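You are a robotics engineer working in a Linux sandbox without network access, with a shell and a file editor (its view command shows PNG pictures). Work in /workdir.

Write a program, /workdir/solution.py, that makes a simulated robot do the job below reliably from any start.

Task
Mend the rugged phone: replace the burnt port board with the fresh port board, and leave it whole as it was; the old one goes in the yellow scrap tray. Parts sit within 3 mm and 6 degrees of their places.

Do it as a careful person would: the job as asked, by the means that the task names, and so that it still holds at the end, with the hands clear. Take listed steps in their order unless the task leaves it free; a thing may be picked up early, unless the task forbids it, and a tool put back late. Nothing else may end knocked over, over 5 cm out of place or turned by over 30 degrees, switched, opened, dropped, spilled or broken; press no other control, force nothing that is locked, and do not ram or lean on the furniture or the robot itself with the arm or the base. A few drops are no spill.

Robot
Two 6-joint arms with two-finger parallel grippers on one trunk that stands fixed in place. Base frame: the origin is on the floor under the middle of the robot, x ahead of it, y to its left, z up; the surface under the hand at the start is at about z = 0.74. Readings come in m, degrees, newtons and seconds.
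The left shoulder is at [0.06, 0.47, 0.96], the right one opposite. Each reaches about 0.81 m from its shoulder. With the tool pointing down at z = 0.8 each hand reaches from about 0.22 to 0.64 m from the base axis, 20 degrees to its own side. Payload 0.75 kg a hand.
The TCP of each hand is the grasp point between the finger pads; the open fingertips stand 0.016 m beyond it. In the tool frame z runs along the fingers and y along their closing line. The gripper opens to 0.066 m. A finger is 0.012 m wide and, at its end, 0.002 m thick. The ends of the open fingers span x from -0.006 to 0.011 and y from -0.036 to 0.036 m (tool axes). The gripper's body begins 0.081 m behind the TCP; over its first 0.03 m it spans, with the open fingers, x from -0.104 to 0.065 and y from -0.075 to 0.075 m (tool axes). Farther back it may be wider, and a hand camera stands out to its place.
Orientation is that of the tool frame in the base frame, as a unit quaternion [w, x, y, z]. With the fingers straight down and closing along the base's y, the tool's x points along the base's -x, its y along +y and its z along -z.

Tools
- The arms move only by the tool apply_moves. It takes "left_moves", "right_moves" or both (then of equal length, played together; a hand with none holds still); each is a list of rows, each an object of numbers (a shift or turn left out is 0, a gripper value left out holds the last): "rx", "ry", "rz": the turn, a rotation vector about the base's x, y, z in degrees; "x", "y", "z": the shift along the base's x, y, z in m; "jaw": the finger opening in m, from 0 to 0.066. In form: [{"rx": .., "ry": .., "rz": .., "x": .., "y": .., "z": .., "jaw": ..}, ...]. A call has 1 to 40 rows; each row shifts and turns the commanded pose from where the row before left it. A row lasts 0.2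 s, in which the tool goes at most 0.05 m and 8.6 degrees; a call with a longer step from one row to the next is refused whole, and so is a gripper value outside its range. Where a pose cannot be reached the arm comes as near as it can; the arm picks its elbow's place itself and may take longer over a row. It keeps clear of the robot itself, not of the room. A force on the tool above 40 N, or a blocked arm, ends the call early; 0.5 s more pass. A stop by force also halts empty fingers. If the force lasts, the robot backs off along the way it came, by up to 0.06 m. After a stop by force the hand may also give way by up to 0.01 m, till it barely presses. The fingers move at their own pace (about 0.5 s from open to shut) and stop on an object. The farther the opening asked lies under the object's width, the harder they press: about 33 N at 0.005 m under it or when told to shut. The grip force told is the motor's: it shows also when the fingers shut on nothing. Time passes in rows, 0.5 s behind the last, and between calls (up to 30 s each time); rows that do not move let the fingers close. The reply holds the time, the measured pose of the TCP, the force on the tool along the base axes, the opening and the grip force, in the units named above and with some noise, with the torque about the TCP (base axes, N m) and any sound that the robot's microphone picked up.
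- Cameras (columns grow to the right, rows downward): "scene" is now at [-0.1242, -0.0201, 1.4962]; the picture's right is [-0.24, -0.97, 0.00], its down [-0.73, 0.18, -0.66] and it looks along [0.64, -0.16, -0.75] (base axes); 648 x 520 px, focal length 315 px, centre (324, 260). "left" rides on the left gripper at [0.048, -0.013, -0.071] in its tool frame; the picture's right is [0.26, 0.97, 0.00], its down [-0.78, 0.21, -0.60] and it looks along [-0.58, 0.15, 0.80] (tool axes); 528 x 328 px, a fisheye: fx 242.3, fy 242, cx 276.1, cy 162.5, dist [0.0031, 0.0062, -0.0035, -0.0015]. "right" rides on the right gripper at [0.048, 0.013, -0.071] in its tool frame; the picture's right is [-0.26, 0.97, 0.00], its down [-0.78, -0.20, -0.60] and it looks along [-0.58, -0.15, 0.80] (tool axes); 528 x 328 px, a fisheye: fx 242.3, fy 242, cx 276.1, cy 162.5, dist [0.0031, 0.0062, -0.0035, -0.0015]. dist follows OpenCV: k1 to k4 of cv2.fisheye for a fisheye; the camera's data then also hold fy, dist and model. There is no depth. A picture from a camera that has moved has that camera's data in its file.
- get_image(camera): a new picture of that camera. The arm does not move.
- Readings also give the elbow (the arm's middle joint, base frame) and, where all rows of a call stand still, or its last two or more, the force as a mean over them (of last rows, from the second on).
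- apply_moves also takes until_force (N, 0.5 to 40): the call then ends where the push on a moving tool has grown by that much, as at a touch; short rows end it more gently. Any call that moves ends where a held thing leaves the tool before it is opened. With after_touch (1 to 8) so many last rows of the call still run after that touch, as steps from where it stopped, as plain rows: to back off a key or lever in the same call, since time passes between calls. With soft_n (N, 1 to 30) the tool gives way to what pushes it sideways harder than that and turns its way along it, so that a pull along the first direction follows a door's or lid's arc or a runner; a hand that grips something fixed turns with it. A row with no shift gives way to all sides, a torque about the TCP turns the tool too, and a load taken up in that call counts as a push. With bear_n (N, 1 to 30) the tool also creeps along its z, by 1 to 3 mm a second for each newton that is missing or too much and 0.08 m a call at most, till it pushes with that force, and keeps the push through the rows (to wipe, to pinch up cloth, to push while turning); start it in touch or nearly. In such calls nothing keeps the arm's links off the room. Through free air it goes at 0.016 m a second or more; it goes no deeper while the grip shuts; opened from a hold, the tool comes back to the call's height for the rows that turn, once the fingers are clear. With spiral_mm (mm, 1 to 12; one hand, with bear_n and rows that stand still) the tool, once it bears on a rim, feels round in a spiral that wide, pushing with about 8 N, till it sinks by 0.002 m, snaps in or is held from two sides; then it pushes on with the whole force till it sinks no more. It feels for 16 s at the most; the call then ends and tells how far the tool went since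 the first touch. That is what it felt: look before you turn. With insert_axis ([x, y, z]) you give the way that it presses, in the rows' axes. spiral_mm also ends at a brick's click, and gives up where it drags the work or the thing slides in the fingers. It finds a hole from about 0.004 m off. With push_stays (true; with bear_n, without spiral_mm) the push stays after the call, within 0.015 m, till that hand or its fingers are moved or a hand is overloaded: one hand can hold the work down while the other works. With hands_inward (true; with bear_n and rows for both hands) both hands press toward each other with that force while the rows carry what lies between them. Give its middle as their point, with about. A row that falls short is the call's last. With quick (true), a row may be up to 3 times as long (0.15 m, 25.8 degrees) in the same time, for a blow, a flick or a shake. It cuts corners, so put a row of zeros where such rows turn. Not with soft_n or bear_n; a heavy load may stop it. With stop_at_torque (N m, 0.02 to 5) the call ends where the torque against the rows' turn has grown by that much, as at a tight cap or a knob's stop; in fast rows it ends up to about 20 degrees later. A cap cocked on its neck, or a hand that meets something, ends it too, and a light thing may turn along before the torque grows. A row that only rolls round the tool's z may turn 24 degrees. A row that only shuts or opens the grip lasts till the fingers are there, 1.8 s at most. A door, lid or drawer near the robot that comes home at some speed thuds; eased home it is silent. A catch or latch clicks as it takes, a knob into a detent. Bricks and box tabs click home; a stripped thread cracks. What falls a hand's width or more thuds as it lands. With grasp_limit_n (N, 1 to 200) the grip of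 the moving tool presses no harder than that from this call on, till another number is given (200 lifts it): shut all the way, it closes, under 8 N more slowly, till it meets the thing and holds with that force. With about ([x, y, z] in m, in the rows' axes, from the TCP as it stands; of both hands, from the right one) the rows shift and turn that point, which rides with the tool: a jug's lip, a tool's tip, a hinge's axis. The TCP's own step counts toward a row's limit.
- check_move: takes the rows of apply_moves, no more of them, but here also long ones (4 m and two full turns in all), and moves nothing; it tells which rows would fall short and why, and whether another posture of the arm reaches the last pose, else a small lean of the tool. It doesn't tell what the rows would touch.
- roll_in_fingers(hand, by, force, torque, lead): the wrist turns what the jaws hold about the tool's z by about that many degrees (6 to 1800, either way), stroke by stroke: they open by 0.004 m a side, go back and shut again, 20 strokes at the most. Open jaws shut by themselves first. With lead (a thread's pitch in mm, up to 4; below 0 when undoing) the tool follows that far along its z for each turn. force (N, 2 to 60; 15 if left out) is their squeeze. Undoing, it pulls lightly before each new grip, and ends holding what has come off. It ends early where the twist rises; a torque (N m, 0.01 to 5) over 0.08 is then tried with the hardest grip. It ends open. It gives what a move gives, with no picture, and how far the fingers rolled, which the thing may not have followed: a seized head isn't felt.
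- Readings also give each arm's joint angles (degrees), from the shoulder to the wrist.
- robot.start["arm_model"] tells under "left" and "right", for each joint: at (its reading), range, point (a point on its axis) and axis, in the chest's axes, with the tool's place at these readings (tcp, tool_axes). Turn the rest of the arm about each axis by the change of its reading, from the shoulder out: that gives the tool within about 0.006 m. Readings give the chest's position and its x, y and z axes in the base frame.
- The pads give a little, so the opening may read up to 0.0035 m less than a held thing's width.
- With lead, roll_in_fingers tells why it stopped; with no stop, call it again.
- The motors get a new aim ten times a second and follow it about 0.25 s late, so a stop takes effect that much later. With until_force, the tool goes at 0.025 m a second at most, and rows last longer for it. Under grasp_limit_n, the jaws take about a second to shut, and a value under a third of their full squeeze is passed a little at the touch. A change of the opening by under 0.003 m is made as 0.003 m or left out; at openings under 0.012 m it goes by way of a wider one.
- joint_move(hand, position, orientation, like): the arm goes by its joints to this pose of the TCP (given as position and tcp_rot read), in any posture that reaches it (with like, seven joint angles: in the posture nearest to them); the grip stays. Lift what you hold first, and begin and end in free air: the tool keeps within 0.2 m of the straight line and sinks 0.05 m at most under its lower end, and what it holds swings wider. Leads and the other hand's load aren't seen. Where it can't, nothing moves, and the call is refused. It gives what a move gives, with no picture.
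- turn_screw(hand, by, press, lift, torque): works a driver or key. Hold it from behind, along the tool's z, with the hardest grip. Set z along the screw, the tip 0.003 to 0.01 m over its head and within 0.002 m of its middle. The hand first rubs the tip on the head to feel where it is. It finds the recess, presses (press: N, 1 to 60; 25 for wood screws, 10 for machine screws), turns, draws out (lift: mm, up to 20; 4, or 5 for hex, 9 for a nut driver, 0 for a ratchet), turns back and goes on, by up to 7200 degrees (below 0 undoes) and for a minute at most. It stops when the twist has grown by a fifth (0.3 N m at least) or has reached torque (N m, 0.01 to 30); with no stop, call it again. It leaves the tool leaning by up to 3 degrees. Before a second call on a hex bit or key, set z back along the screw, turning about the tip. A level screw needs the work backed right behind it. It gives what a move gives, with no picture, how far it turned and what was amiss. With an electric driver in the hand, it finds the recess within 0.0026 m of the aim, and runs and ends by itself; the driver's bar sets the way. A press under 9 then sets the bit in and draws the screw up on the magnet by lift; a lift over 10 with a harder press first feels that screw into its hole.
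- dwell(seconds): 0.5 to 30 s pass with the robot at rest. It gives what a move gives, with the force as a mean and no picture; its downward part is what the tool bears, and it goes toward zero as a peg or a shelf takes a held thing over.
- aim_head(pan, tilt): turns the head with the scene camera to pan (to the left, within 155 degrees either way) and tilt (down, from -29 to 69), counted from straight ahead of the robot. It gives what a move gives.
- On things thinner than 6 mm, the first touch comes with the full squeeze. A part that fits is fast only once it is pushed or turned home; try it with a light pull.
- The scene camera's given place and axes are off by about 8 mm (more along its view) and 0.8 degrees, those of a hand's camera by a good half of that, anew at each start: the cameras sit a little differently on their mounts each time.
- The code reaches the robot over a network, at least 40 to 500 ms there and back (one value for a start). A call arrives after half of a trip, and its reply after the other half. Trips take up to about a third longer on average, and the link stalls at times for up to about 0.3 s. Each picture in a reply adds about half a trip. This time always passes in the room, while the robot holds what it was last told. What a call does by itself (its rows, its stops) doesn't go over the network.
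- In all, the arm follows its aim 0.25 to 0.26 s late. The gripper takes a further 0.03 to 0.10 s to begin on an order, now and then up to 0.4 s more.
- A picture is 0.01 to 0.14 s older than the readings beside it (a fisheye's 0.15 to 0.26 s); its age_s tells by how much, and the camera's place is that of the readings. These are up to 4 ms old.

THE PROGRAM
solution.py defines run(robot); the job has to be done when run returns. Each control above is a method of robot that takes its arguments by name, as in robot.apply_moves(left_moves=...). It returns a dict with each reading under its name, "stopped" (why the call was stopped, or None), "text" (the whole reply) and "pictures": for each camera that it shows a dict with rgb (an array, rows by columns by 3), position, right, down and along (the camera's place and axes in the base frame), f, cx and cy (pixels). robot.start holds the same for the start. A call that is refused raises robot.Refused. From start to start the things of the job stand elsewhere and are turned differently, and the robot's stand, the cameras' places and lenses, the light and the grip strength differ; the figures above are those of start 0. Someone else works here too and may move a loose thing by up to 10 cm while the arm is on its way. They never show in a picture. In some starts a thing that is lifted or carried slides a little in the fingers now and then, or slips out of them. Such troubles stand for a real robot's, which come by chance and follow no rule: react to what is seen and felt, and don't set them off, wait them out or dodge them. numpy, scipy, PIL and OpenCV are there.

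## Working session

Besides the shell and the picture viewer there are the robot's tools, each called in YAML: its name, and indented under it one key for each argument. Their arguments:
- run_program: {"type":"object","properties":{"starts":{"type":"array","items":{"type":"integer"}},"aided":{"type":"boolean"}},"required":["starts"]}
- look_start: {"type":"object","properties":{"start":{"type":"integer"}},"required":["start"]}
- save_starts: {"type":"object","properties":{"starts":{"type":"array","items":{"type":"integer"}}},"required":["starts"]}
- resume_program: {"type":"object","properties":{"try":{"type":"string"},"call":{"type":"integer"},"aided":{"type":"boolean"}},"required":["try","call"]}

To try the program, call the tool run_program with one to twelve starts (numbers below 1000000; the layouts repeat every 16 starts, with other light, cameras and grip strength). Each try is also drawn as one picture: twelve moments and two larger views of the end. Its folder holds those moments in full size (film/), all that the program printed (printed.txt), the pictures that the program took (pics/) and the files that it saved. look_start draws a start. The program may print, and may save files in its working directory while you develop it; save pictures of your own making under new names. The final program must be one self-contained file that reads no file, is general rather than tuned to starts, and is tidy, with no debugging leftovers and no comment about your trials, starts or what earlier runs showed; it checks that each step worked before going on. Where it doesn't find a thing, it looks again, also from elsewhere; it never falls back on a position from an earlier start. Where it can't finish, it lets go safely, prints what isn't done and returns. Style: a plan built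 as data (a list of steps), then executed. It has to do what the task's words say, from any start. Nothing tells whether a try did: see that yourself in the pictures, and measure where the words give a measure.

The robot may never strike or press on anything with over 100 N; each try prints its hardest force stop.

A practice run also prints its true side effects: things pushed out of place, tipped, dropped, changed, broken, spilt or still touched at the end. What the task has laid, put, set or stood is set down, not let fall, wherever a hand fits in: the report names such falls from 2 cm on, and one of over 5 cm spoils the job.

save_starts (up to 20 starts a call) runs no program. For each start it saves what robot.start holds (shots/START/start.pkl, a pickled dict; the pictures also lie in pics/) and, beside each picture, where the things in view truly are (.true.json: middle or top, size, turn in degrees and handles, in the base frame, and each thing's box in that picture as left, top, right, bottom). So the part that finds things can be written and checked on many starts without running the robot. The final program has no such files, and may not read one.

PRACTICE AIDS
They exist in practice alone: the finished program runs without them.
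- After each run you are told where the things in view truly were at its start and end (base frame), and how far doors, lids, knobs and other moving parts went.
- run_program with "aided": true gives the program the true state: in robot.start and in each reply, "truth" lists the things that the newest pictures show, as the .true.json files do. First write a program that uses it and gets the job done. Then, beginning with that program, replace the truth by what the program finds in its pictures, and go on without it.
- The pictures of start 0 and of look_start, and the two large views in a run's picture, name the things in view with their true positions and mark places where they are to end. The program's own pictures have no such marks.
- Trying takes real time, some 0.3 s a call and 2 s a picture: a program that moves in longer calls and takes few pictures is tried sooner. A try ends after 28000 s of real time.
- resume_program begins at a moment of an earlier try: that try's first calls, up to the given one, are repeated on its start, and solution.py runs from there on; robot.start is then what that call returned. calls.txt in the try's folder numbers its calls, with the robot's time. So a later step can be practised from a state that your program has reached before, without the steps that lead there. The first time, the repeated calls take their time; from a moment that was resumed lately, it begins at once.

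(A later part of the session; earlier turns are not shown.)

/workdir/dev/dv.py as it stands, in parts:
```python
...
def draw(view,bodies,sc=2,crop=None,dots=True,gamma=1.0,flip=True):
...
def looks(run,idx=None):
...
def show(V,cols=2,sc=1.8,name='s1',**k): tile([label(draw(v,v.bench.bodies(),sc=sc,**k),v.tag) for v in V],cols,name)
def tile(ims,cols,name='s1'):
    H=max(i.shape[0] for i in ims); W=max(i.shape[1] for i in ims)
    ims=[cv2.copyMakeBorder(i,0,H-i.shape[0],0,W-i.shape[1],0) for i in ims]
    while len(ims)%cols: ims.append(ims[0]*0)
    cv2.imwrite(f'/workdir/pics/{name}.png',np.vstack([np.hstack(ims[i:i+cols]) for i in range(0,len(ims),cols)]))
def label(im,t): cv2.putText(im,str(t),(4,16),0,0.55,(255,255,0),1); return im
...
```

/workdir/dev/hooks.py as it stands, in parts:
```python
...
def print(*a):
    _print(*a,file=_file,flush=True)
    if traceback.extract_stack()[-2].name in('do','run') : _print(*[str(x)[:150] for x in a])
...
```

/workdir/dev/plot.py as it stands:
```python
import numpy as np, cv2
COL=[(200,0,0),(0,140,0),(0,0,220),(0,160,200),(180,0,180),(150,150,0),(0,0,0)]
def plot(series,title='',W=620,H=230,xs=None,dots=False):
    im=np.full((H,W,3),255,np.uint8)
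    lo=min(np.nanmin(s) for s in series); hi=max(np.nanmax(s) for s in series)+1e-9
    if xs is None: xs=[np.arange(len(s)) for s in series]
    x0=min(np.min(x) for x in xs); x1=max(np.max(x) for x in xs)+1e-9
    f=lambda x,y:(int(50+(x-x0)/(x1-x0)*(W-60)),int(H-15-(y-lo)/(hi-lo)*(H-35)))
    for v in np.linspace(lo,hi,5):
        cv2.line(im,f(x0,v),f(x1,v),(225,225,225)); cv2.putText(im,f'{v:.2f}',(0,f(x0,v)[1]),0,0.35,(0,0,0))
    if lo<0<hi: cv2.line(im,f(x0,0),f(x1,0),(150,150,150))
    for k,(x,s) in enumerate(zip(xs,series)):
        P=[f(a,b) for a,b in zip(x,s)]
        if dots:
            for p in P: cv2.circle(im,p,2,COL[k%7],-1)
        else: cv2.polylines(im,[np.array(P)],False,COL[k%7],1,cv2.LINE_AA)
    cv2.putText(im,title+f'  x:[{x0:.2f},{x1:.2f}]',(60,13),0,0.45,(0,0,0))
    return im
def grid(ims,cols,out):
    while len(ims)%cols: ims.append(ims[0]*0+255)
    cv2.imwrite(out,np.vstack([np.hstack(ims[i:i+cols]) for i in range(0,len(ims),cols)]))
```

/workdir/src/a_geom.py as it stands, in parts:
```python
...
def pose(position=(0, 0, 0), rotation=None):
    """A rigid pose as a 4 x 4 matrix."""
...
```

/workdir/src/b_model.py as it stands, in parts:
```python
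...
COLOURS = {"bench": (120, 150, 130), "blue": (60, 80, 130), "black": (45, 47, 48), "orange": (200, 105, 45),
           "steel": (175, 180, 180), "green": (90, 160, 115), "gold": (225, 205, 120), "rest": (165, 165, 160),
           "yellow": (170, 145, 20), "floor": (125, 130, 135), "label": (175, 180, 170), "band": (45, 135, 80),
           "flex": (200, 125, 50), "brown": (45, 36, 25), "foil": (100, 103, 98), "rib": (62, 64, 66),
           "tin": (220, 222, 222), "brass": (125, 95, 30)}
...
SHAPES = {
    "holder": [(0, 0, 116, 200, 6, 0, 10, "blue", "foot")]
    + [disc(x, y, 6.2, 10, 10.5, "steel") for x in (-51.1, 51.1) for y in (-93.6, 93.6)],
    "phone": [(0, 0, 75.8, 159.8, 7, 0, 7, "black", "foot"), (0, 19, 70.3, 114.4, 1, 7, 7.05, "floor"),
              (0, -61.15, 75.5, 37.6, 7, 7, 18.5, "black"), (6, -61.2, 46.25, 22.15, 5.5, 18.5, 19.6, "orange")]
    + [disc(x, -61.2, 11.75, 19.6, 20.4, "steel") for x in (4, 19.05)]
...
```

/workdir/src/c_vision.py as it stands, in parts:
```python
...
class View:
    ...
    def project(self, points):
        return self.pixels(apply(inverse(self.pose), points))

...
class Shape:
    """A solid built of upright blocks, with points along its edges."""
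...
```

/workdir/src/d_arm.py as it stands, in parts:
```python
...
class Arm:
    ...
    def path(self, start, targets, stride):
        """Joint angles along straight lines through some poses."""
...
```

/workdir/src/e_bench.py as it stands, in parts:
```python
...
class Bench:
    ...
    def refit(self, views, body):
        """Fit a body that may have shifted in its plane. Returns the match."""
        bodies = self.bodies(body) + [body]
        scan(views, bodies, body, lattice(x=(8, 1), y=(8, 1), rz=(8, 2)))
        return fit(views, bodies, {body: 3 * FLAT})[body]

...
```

```bash
cd /workdir && awk '/== TUMBLE/{n++} n==1' runs/052_start7/log.txt | grep -v '   refit speaker' | sed -n '18,95p' | sed -E 's/ (hold|phon|cove|batt|burn|tray|boar|fres):[0-9.]+\/[0-9]+/ &/g; s/ +/ /g' | cut -c1-200
```

```text
 254 #145 L43 examine tips [-111.4 42.8 47.8] dc [ 0.3 -0.4 -0.5 -0. -0.3 -0. ] hold:0.99/319 phon:0.86/719 batt:0.90/157 burn:0.95/19 boar:1.00/106 fres:0.95/109
 FORM upturned speaker 61 [([0.391, -0.048, 0.744], 61.0, 180)]
 refit_askew speaker 1.00/0 [-108.5 87.1 -10. 0. -0. 61.2] [([0.391, -0.048, 0.744], 61.0, 180)]
 264 #148 L44 pick_up tips [-106.4 78.5 46.9] dc [ 3.2 -5.4 3.9 -1. -0.4 -1. ] hold:0.99/132 phon:0.86/538 batt:0.98/88 burn:0.95/98 tray:0.86/35 boar:1.00/80 spea:0.67/58
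 267 #150 L45 pick_up tips [-107.5 84.5 3. ] dc [ 1.8 -2.3 -0.9 -0.6 -0.3 -0.4] hold:1.00/75 phon:0.72/240 batt:0.97/74 burn:0.78/54 boar:1.00/77 spea:0.60/42
take the speaker out: the speaker isn't where it was
 280 #156 L46 find tips [-208.4 91.5 99.1] dc [-7.1 10.2 -5.6 1.9 1.1 1.6] hold:0.99/288 phon:0.80/954 batt:0.94/172 burn:0.78/108 tray:0.99/123 boar:1.00/146 fres:0.99/134
 locate upturned speaker [403.6 -50.3 741.7 5.1 6.9 59.8]
 289 #159 L47 examine tips [-107.3 82.4 50.4] dc [ 1.9 -2.2 3. -0.3 -0.2 -0.2] hold:1.00/228 phon:0.86/673 batt:0.88/95 burn:0.94/54 boar:1.00/83 fres:0.80/86
 292 #161 L48 examine tips [-111.3 42.7 46.2] dc [ 0.6 -0.6 -0.5 -0. -0.3 -0.1] hold:0.99/302 phon:0.85/705 batt:0.92/157 burn:1.00/14 boar:1.00/110 fres:0.94/100
 FORM upturned speaker 64 [([0.391, -0.048, 0.744], 61.0, 180)]
 refit_askew speaker 0.98/0 [-108.4 87. -10. 0. -0. 60.5] [([0.391, -0.048, 0.744], 61.0, 180)]
 301 #164 L49 pick_up tips [-107. 82. 48.8] dc [ 2.6 -4.8 4. -0.9 -0.2 -0.8] hold:0.99/134 phon:0.84/529 batt:0.99/82 burn:0.92/98 tray:0.91/34 boar:1.00/73 spea:0.60/58
 304 #166 L50 pick_up tips [-108.1 83. 1.5] dc [ 2.3 -2. -0.6 -0.5 -0.4 -0.5] hold:0.96/77 phon:0.75/235 batt:0.99/73 burn:0.82/45 boar:1.00/76 spea:0.46/50
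 settle H-2.6,0.4,1.6,0.6 -0.4,-1.6,-1.9,0.1 -> [ 0.7 -0.7 -1.2 0. -0. -0.3] wind 0.7
 308 #169 L51 pick_up tips [-111.4 83. 4. ] dc [ 0. -0.8 -0.3 -0.3 -0. -0. ] hold:0.99/79 phon:0.74/243 batt:0.99/75 burn:0.82/49 tray:1.00/12 boar:1.00/84 fres:0.92/12 spea:0.53/40
 311 #171 L52 pick_up tips [-109.2 83.2 -2.1] dc [ 0.3 -0.4 -0.2 -0.1 -0. -0.1] hold:0.97/76 phon:0.75/227 batt:0.97/66 burn:0.87/39 boar:1.00/76 fres:0.87/15 spea:0.57/40
 settle H-1.5,0.1,-1.9,0.3 H-1.3,-1.4,-2.0,0.2 H-1.3,-1.3,-2.0,-0.1 H-1.0,-1.4,-2.0,0.1 H-1.2,-0.5,-1.9,0.1 H-1.1,-1.2,-1.9,-0.2 -> [-1.3 -1.6 -1.7 -0.2 0.1 -0.1] wind 4.4
take the speaker out: something holds the hand back
 335 #186 L53 pick_up tips [-111.8 85.9 46.6] dc [-1.3 1.5 0.7 0.5 0.3 0.2] hold:0.98/126 phon:0.85/487 batt:0.97/75 burn:0.95/98 tray:0.93/30 boar:1.00/78 spea:0.57/40
 338 #188 L54 pick_up tips [-110.7 80.3 -0.9] dc [ 1.1 -1.2 -0.7 -0.4 -0.2 -0.1] hold:1.00/78 phon:0.77/222 batt:0.97/69 burn:0.92/37 boar:1.00/80 fres:0.86/29 spea:0.70/50
 settle H-0.0,2.9,4.0,0.2 H-0.5,-2.3,-3.0,-0.1 H1.8,0.7,4.5,-0.3 -> [-0.2 -0.4 -1. -0.1 0.1 -0.1] wind 0.4
 344 #192 L55 pick_up tips [-110.5 82.9 3.9] dc [ 0.1 -0.6 -0.2 -0.1 -0. -0. ] hold:0.99/79 phon:0.74/247 batt:1.00/75 burn:0.80/49 boar:1.00/82 fres:1.00/14 spea:0.57/40
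 347 #194 L56 pick_up tips [-110. 84. -2.] dc [ 0.3 0.1 0.1 0.1 -0. -0. ] hold:0.99/81 phon:0.80/219 batt:1.00/62 burn:0.91/35 boar:0.99/77 spea:0.68/40
 settle H-0.8,-0.5,-2.0,0.1 H-1.5,-0.0,-1.6,0.2 H-1.1,-0.5,-1.7,-0.2 H-1.2,-0.4,-1.6,0.1 H-1.2,-0.0,-1.2,0.3 H-1.2,-0.2,-1.2,0.2 -> [-0.7 -1.3 -1.6 -0.3 0.1 -0.3] wind 2.9
 settle H-0.0,-1.8,-3.5,-0.3 H-0.5,-1.7,-3.2,-0.0 H-0.7,-2.0,-3.2,0.2 -> [-0.8 -1.9 -3.3 -0.3 0.3 0. ] wind 5.9
 367 #207 L57 hold tips [-110.9 86.2 -2.3] dc [-0.2 -0. -0.1 -0. 0.1 -0. ] hold:0.98/83 phon:0.75/232 batt:1.00/46 burn:0.89/37 boar:1.00/71 spea:0.39/28
 370 #209 L58 pick_up tips [-113. 85.5 8.3] dc [-0.2 0.8 0.3 0.1 0.1 0. ] spea:0.94/52 hold:0.98/91 phon:0.75/246 batt:1.00/63 burn:0.80/49 boar:1.00/72
 held [0.4 1.6 7.7] at [-111.9 84.3 0.6 0.2 0.5 58.3] w 0.0188 [([0.388, -0.048, 0.755], 59.0, 180)]
 382 #213 L59 turn_over tips [-87.3 76.9 37.2] dc [0. 0. 0. 0. 0. 0.] spea:0.65/52 hold:0.17/255 phon:0.33/490 cove:0.16/210 batt:0.14/149 tray:0.00/57
 SLID [-1.4 1.6 7.6] at [ -80.2 78.5 34.3 113.2 -0.5 -139.9] w 0.0188 [([0.399, -0.051, 0.773], 179.0, 104)]
 385 #215 L60 lower tips [-81.4 76.5 14.6] dc [-0.8 -0.4 -1.2 -0.3 1.1 0. ] spea:0.81/52 hold:0.09/238 phon:0.27/457 cove:0.19/204 batt:0.09/162 burn:0.59/29 tray:0.00/64
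 SLID [2.1 1.6 7.5] at [ -73.6 78.1 15.1 -112.8 0.6 140.1] w 0.0188 [([0.402, -0.051, 0.751], -177.0, 121)]
 388 #217 L61 lower tips [-77.1 79.4 11.9] dc [-0.2 0.2 -1. 0.1 0.3 0. ] spea:0.42/52 hold:0.13/199 phon:0.31/254 cove:0.19/149 batt:0.07/153 burn:0.50/32 tray:0.07/54 boar:0.07/14
 held [2.1 1.6 7.5] at [ -69.3 80.9 12.7 -114.7 -0.3 137.7] w 0.0188 [([0.405, -0.05, 0.751], -177.0, 133)]
 RELEASE speaker [ 15.72 1.26 22.67 -114.71 -0.28 137.74]
 397 #222 L62 find tips [-182.5 86.7 104.2] dc [-5.8 10.2 -3.2 2.3 -0.7 1.5] hold:1.00/275 phon:0.76/885 batt:0.96/173 burn:0.85/107 tray:0.99/159 boar:1.00/146 fres:0.98/134
 locate upturned speaker [422.7 -51.4 740. -0. -0. 3. ]
 405 #225 L63 examine tips [-91.5 83.2 40.3] dc [-0.4 -1.1 0.8 0.1 0. 0.7] hold:0.99/346 phon:0.72/519 cove:0.99/203 batt:0.90/168 burn:0.75/111 tray:1.00/88 boar:1.00/22
 410 #228 L64 examine tips [-132.3 65.4 47.3] dc [-0.9 0.6 -0. 0. 0.2 -0. ] hold:0.99/247 phon:0.74/648 cove:0.99/86 batt:0.94/188 burn:0.83/102 tray:0.97/133 boar:1.00/68 fres:0.95/65
 FORM upturned speaker 3 [([0.409, -0.049, 0.744], -177.0, 180)]
 refit_askew speaker 0.97/0 [-91.1 86.3 -10. 0. 0. 3.2] [([0.409, -0.049, 0.744], -177.0, 180)]
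 418 #231 L65 pick_up tips [-82.5 74.5 44.9] dc [ 8.8 -9. 1.6 -2.8 -1.3 -2.5] hold:0.78/247 phon:0.78/207 batt:0.93/132 burn:0.94/54 tray:0.97/72 boar:1.00/111 fres:0.95/128 spea:0.97/58
 421 #233 L66 pick_up tips [-92.3 80.7 -1.6] dc [ 0.9 -1.7 -1.7 -0.5 -0.1 -0.3] hold:0.84/96 phon:0.62/128 batt:0.95/132 burn:0.73/30 tray:0.94/16 boar:1.00/115 fres:0.92/125 spea:0.65/49
 settle H1.5,3.2,4.7,-0.1 -> [-1.2 -0.6 -1.6 -0.2 0.3 -0.2] wind 0.6
 424 #235 L67 pick_up tips [-89.8 84.2 4.9] dc [-0.1 -0.3 0.3 -0. 0.1 -0. ] hold:0.79/114 phon:0.62/128 batt:0.95/131 burn:0.72/29 tray:1.00/15 boar:1.00/107 fres:0.91/125 spea:0.68/40
 426 #237 L68 pick_up tips [-90.2 83.6 -5.5] dc [ 0.2 -0.3 0.1 -0. -0. -0. ] hold:0.82/95 phon:0.57/112 batt:0.93/129 burn:0.63/27 boar:1.00/114 fres:0.94/125 spea:0.57/40
 settle H-0.5,0.4,1.5,-0.0 H-1.4,-0.2,-2.3,0.1 H0.4,-0.3,1.6,0.1 -> [-0.4 0.1 -1. 0. 0.1 0.1] wind 0.6
 settle H-0.5,-0.8,-3.8,0.1 -> [ 0.2 -0.2 -0.3 -0.2 -0.1 0. ] wind 0.9
 438 #245 L69 hold tips [-90.5 83.8 -5.9] dc [ 0.1 -0.1 -0.1 -0. -0. 0. ] hold:1.00/70 phon:0.57/121 batt:0.92/116 burn:0.48/31 boar:1.00/119 fres:0.89/125 spea:0.82/28
 441 #247 L70 pick_up tips [-91.2 83.6 8.5] dc [-1.2 -0.1 -0.2 -0. 0.3 0.2] spea:0.75/28 hold:0.93/86 phon:0.67/162 batt:0.97/120 burn:0.77/39 tray:1.00/12 boar:1.00/112 fres:0.94/125
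 held [ 0. -2.2 4.1] at [-91.4 85.8 4.4 -0. 0.1 3.8] w 0.0208 [([0.408, -0.049, 0.759], -176.0, 180)]
 450 #250 L71 turn_over tips [-87.8 82.4 51.8] dc [-1.4 1.6 3.6 0.9 1.1 0.3] spea:0.67/27 hold:0.16/259 phon:0.18/670 cove:0.26/283 batt:0.14/142 burn:0.37/38 tray:0.00/55
 held [ 0. -2.2 4.1] at [-84.3 82.5 48.7 -57.9 -60.7 75. ] w 0.0208 [([0.397, -0.045, 0.791], -85.0, 104)]
 453 #252 L72 lower tips [-86.6 79.1 13.3] dc [0. 0. 0. 0. 0. 0.] spea:0.56/27 hold:0.10/173 phon:0.25/307 cove:0.21/152 batt:0.06/163 burn:0.29/72 tray:0.13/63 boar:0.00/32
 held [ 0. -2.2 4.1] at [-83.1 79.2 10.3 -60.2 -60.8 74.7] w 0.0208 [([0.398, -0.049, 0.751], -86.0, 103)]
 456 #254 L73 lower tips [-83.1 82.2 11.6] dc [-0.2 0.2 -1. 0.1 0.3 0. ] spea:0.56/25 hold:0.25/185 phon:0.34/279 cove:0.30/153 batt:0.05/159 burn:0.41/51 tray:0.07/58 boar:0.34/29
 SLID [-0. -1.2 4.2] at [-79.3 82.3 9.5 -60.1 -61.4 74.4] w 0.0208 [([0.4, -0.046, 0.751], -87.0, 108)]
 RELEASE speaker [ 6.1 3.13 19.52 -60.35 -61.04 73.94]
 465 #259 L74 find tips [-179.9 86.6 104.2] dc [-5.8 10.2 -3.2 2.3 -0.7 1.6] hold:0.99/273 phon:0.77/878 batt:0.97/174 burn:0.89/107 tray:1.00/163 boar:1.00/146 fres:0.95/134
 locate speaker on edge [411. -48.2 740. -0. -0. 2. ]
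 473 #262 L75 examine tips [-105. 84.5 44.1] dc [-0.5 -0.9 0.9 0.1 0.1 0.6] hold:0.99/306 phon:0.73/532 cove:0.98/160 batt:0.95/184 burn:0.83/111 tray:1.00/106 boar:1.00/44
 476 #264 L76 examine tips [-142.7 68.9 46.3] dc [-1. 0.7 -0.4 0. 0.3 -0. ] hold:0.99/247 phon:0.74/691 cove:1.00/35 batt:0.96/169 burn:0.87/104 tray:0.99/134 boar:1.00/79 fres:0.93/83
 FORM speaker on edge 4 [([0.397, -0.046, 0.75], -87.0, 90)]
 refit_askew speaker 1.00/0 [-102.8 89.4 -10. 0. 0. 4.2] [([0.397, -0.046, 0.75], -87.0, 90)]
 482 #267 L77 pick_up tips [-99.8 84.6 43.6] dc [ 2.5 -2. -0.5 -0.2 -0.6 -0.5] hold:0.99/269 phon:0.70/419 cove:0.99/145 batt:0.93/176 burn:0.77/111 tray:0.99/112 boar:1.00/48 fres:1.00/12 spea:1.00/2
 484 #269 L78 pick_up tips [-103.5 90.9 13.4] dc [ 0.2 0.3 -0.4 -0.1 -0. -0.1] hold:0.98/214 phon:0.67/308 cove:0.99/102 batt:0.94/176 burn:0.79/96 tray:1.00/87 boar:1.00/53 fres:0.96/25 spea:1.00/28
 settle H1.0,-1.4,2.5,-0.2 H0.7,0.8,2.0,0.0 -> [ 0.9 0.9 1.7 0.3 -0.3 0.1] wind 1.6
 489 #272 L79 pick_up tips [-103.7 88.1 14.2] dc [ 0. 0.1 -0. -0. -0. -0. ] hold:0.98/215 phon:0.64/341 cove:0.99/99 batt:0.94/174 burn:0.76/103 tray:1.00/91 boar:1.00/53 fres:1.00/24 spea:1.00/28
 491 #274 L80 pick_up tips [-102.7 89.1 3.5] dc [ 0.1 0. -0.1 -0. -0. -0.1] hold:0.96/170 phon:0.65/321 cove:0.99/96 batt:0.98/171 burn:0.78/102 tray:1.00/79 boar:1.00/52 fres:0.88/24 spea:1.00/28
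 settle H-0.0,-0.2,-1.9,0.1 H-1.7,-1.8,-2.0,-0.2 H-0.8,-1.0,-2.1,-0.0 -> [-0.8 -0.9 -2.2 -0.1 0.1 -0. ] wind 1.7
 502 #281 L81 hold tips [-100.9 89.9 3.5] dc [-0.2 0. -0. 0. 0. 0. ] hold:0.98/170 phon:0.70/228 cove:0.99/137 batt:0.95/174 burn:0.72/54 tray:1.00/75 boar:1.00/51 fres:0.94/18 spea:0.87/23
 505 #283 L82 pick_up tips [-99.6 91. 20.7] dc [0.2 0.1 0.1 0. 0. 0. ] spea:0.91/68 hold:0.98/235 phon:0.62/221 cove:0.99/143 batt:0.92/180 burn:0.75/52 tray:1.00/88 boar:1.00/50 fres:1.00/16
 held [ 1.5 1.1 13.5] at [-100.9 89.8 7.1 0.3 -0.5 4.6] w 0.0208 [([0.398, -0.044, 0.767], -86.0, 90)]
 512 #286 L83 turn_over tips [-80.6 72.7 57. ] dc [ 4.7 -8.7 4.5 -2.1 0.6 -1.6] spea:0.84/68 hold:0.03/329 phon:0.19/810 cove:0.23/279 batt:0.14/133 burn:0.10/49 tray:0.02/60
 held [ 1.5 1.1 13.5] at [-71.8 71.2 46.6 -1.8 -46.2 -0.1] w 0.0208 [([0.404, -0.054, 0.795], -87.0, 47)]
 516 #288 L84 lower tips [-85.9 79.9 13. ] dc [0. 0. 0. 0. 0. 0.] spea:0.54/68 hold:0.08/179 phon:0.25/350 cove:0.22/148 batt:0.07/163 burn:0.34/71 tray:0.10/62 boar:0.37/35
 held [ 1.5 1.1 13.5] at [-77. 78.9 2.7 0.2 -47. 0.6] w 0.0208 [([0.397, -0.048, 0.75], -86.0, 47)]
```

```bash
cd /workdir && sed -n '/^def looks/,/^def tile/p' dev/dv.py | cut -c1-220; grep -n "^SH\b\|^SH=" dev/dv.py; sed -n '/^def tile/,+6p' dev/dv.py | cut -c1-200
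```

```text
def looks(run,idx=None):
    out=[]; D=pickle.load(open(glob.glob(f'/workdir/runs/{run}_*/looks.pkl')[0] if len(run)<=3 else f'/workdir/runs/{run}/looks.pkl','rb'))
    for i,L in enumerate(D['looks']):
        if idx is not None and i not in idx and i-len(D['looks']) not in idx: continue
        pic=dict(L['pic']); pic['rgb']=cv2.imdecode(pic['rgb'],1)
        v=View(pic); v.pose=L['pose']; v.L=L; v.D=D; v.tag=f"{run} L{i} {L['tag']}"; v.i=i
        v.hand=shifted(L['read']@TIPS,L['correction']); v.hide(Body(Fingers(L['width']),v.hand).solids())
        b=v.bench=Bench(); b.clearance,b.middle=D['clearance'],L['middle']
        for n,(at,d) in L['things'].items(): b.put(n,at)
        out.append(v)
    return out
def show(V,cols=2,sc=1.8,name='s1',**k): tile([label(draw(v,v.bench.bodies(),sc=sc,**k),v.tag) for v in V],cols,name)
def tile(ims,cols,name='s1'):
83:SH={n:Shape(b) for n,b in SHAPES.items()}
def tile(ims,cols,name='s1'):
    H=max(i.shape[0] for i in ims); W=max(i.shape[1] for i in ims)
    ims=[cv2.copyMakeBorder(i,0,H-i.shape[0],0,W-i.shape[1],0) for i in ims]
    while len(ims)%cols: ims.append(ims[0]*0)
    cv2.imwrite(f'/workdir/pics/{name}.png',np.vstack([np.hstack(ims[i:i+cols]) for i in range(0,len(ims),cols)]))
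def label(im,t): cv2.putText(im,str(t),(4,16),0,0.55,(255,255,0),1); return im
KEY={'fresh board':'fresh port board','burnt board':'burnt port board','speaker':'speaker module','battery':'large battery','cover':'orange back cover','phone':'rugged phone','tray':'yellow scrap tray
```

```bash
cd /workdir && sed -i "s/^SH={n:Shape(b) for n,b in SHAPES.items()}/SH={n:Shape(n) for n in SHAPES}/; s/for n,(at,d) in L\['things'\].items(): b.put(n,at)/for n,(at,d) in L['things'].items(): b.things[n]=Body(b.shapes[d if isinstance(d,str) else n],at,n)/" dev/dv.py dev/hooks.py && python3 - <<'E'
import sys; sys.path.insert(0,'dev')
from dv import *
V=looks('052_start7',[50,52,71,73]); show(V,2,1.5)
E
```

```text
(no output)
```

View /workdir/pics/s1.png

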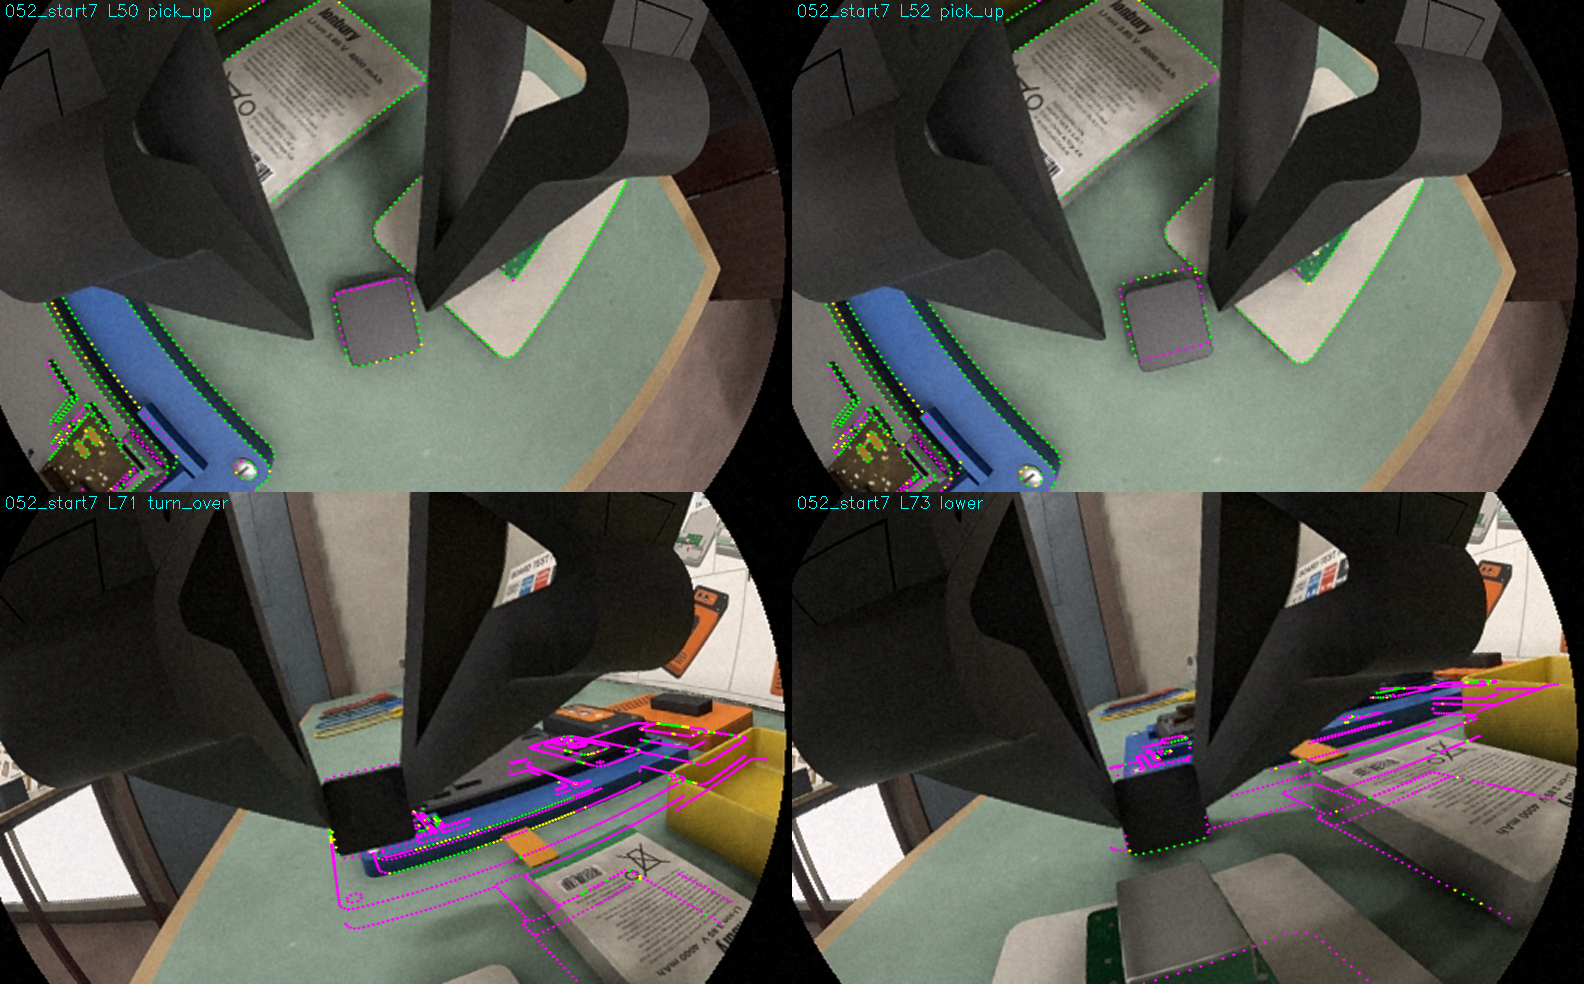

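```bash
cd /workdir && cat > /tmp/col.py <<'E'
import sys; sys.path.insert(0,'dev')
from dv import *
V=[v for r in('052_start7','052_start2') for v in looks(r) if v.L['things'].get('speaker',(0,0))[1]=='upturned speaker' and not v.L['held']]
for col in [(45,47,48),(62,64,66),(80,80,82),(100,98,100)]:
    COLOURS['x']=col; SHAPES['upturned speaker']=[(0,0,20.85,20.85,2.4,0,8.1,'x','foot','soft')]; S=Shape('upturned speaker'); out=[]
    for v in V:
        b=v.bench.things['speaker']; p=b.pose; b.shape=S; m=v.bench.refit([v],b); out.append(m.share); b.pose=p
    print(col,' '.join(f'{s:.2f}' for s in out))
print([v.i for v in V])
E
python3 /tmp/col.py
```

```text
(45, 47, 48) 1.00 1.00 0.74 0.48 0.95 1.00 0.63 0.53 0.50 0.57 0.57 0.68 0.60 0.57 0.42 0.95 1.00 0.97 0.51 0.72 0.60 0.52 0.95 1.00 0.57 0.67 1.00 1.00 0.92 0.61 0.65 0.65 0.73 0.51 0.56 0.98 1.00 0.88 1.00 1.00 1.00 0.75 0.77 0.59 0.63 0.73 1.00 1.00 0.73 0.72 0.77 0.76 0.49 0.94 1.00 0.86 1.00
(62, 64, 66) 1.00 1.00 0.64 0.62 1.00 1.00 0.71 0.53 0.62 0.59 0.65 0.74 0.57 0.62 0.46 1.00 1.00 0.98 0.60 0.78 0.62 0.59 0.95 1.00 0.59 0.66 1.00 1.00 0.97 0.80 0.72 0.76 0.81 0.62 0.53 0.98 1.00 0.95 0.94 1.00 1.00 0.80 0.79 0.69 0.71 0.80 1.00 1.00 0.75 0.72 0.79 0.80 0.54 0.94 1.00 0.88 1.00
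(80, 80, 82) 1.00 1.00 0.73 0.66 1.00 1.00 0.69 0.68 0.65 0.62 0.72 0.73 0.68 0.62 0.52 1.00 1.00 1.00 0.55 0.72 0.65 0.57 1.00 1.00 0.67 0.46 1.00 1.00 0.97 0.76 0.75 0.76 0.86 0.63 0.54 0.98 1.00 1.00 0.94 1.00 1.00 0.80 0.82 0.73 0.73 0.83 1.00 1.00 0.75 0.75 0.79 0.80 0.54 0.94 1.00 0.88 1.00
(100, 98, 100) 1.00 1.00 0.73 0.64 1.00 1.00 0.71 0.62 0.67 0.62 0.70 0.73 0.67 0.68 0.52 1.00 1.00 1.00 0.57 0.72 0.65 0.79 0.98 1.00 0.67 0.37 1.00 1.00 0.97 0.76 0.75 0.65 0.76 0.61 0.54 1.00 1.00 1.00 1.00 1.00 1.00 0.80 0.92 0.67 0.61 0.83 1.00 1.00 0.88 0.75 0.79 0.80 0.83 0.94 1.00 0.81 1.00
[42, 43, 44, 45, 47, 48, 49, 50, 51, 52, 53, 54, 55, 56, 57, 63, 64, 65, 66, 67, 68, 69, 87, 88, 147, 148, 150, 151, 152, 153, 154, 155, 156, 162, 163, 177, 178, 54, 55, 74, 75, 76, 77, 78, 79, 80, 138, 139, 140, 141, 142, 143, 144, 162, 163, 198, 199]
```

```bash
cd /workdir && cat > /tmp/col2.py <<'E'
import sys; sys.path.insert(0,'dev')
from dv import *
V=looks('052_start7',[44,49,66,68,151,155])+looks('052_start2',[77,141])
COLOURS['x']=(80,80,82); SHAPES['upturned speaker']=[(0,0,20.85,20.85,2.4,0,8.1,'x','foot','soft')]; S=Shape('upturned speaker'); T=[]
for v in V:
    b=v.bench.things['speaker']; b.shape=S; m=v.bench.refit([v],b); c=v.project(b.pose[:3,3])
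    T.append(label(draw(v,[b],sc=4,crop=(c[0]-48,c[1]-48,c[0]+48,c[1]+48)),f'{v.i} {m.share:.2f}'))
tile(T,4)
E
python3 /tmp/col2.py
```

```text
(no output)
```

View /workdir/pics/s1.png

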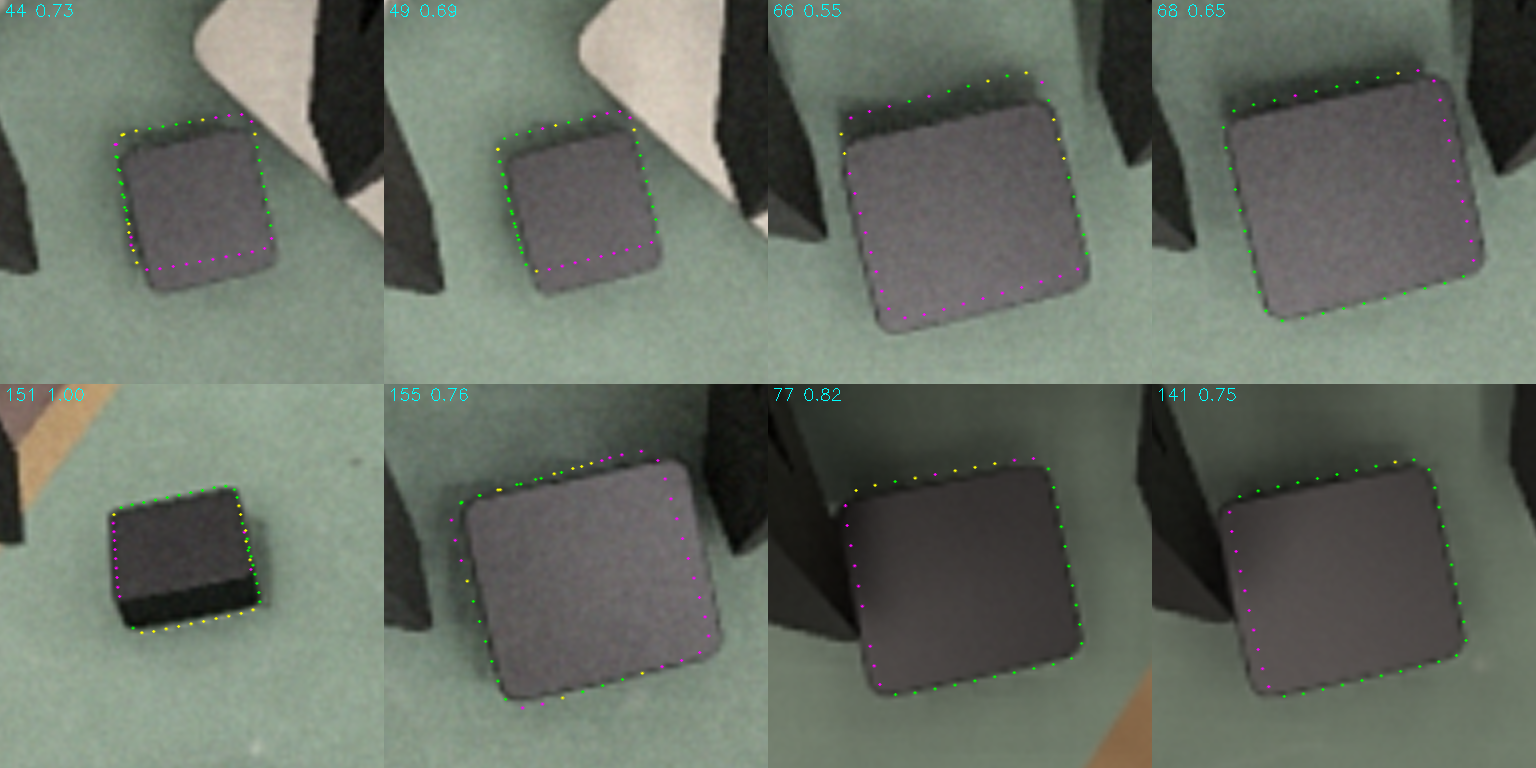

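```bash
cd /workdir && sed -i "s/(0,0,20.85,20.85,2.4,0,8.1,'x','foot','soft')/(0,0,21.85,19.85,2.4,0,8.1,'x','foot','soft')/; s/m=v.bench.refit(\[v\],b); out.append(m.share); b.pose=p/out.append(max((setattr(b,'pose',p@q),v.bench.refit([v],b).share)[1] for q in QUARTER_TURNS[:2])); b.pose=p/" /tmp/col.py && python3 /tmp/col.py | head -4
```

```text
(45, 47, 48) 0.98 1.00 0.68 0.55 0.98 0.98 0.62 0.52 0.57 0.57 0.64 0.69 0.62 0.60 0.52 0.95 1.00 0.95 0.64 0.84 0.75 0.83 0.95 1.00 0.71 0.77 1.00 1.00 0.93 0.71 0.69 0.63 0.69 0.73 0.62 0.95 1.00 0.89 1.00 1.00 1.00 0.79 0.91 0.83 0.80 0.90 1.00 1.00 0.98 0.80 0.94 0.67 0.46 1.00 1.00 0.91 1.00
(62, 64, 66) 1.00 1.00 0.91 0.61 1.00 0.98 0.72 0.63 0.62 0.60 0.71 0.75 0.64 0.63 0.56 0.95 1.00 0.98 0.69 0.95 0.79 0.83 0.98 1.00 0.67 0.68 1.00 1.00 1.00 0.90 0.75 0.71 0.72 0.51 0.78 0.98 1.00 1.00 1.00 1.00 1.00 0.85 0.97 0.95 0.92 0.97 1.00 1.00 1.00 0.85 0.98 0.83 0.51 1.00 1.00 0.95 1.00
(80, 80, 82) 1.00 1.00 0.91 0.63 1.00 0.98 0.89 0.71 0.64 0.62 0.74 0.73 0.71 0.66 0.56 0.98 1.00 0.98 0.81 0.88 0.85 0.93 1.00 1.00 0.56 0.57 1.00 1.00 1.00 0.96 0.78 0.81 0.72 0.70 0.77 0.98 1.00 1.00 1.00 1.00 1.00 0.87 1.00 0.98 0.96 0.94 1.00 1.00 1.00 0.85 0.98 0.83 0.54 1.00 1.00 0.98 1.00
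(100, 98, 100) 1.00 1.00 0.82 0.63 1.00 1.00 0.94 0.62 0.68 0.62 0.82 0.78 0.61 0.68 0.56 1.00 1.00 1.00 0.79 0.90 0.87 0.93 1.00 1.00 0.58 0.38 1.00 1.00 1.00 0.90 1.00 0.79 0.72 0.74 0.66 0.98 1.00 1.00 1.00 1.00 1.00 0.87 1.00 0.98 0.94 0.94 1.00 1.00 1.00 0.85 1.00 0.83 0.81 1.00 1.00 0.95 1.00
```

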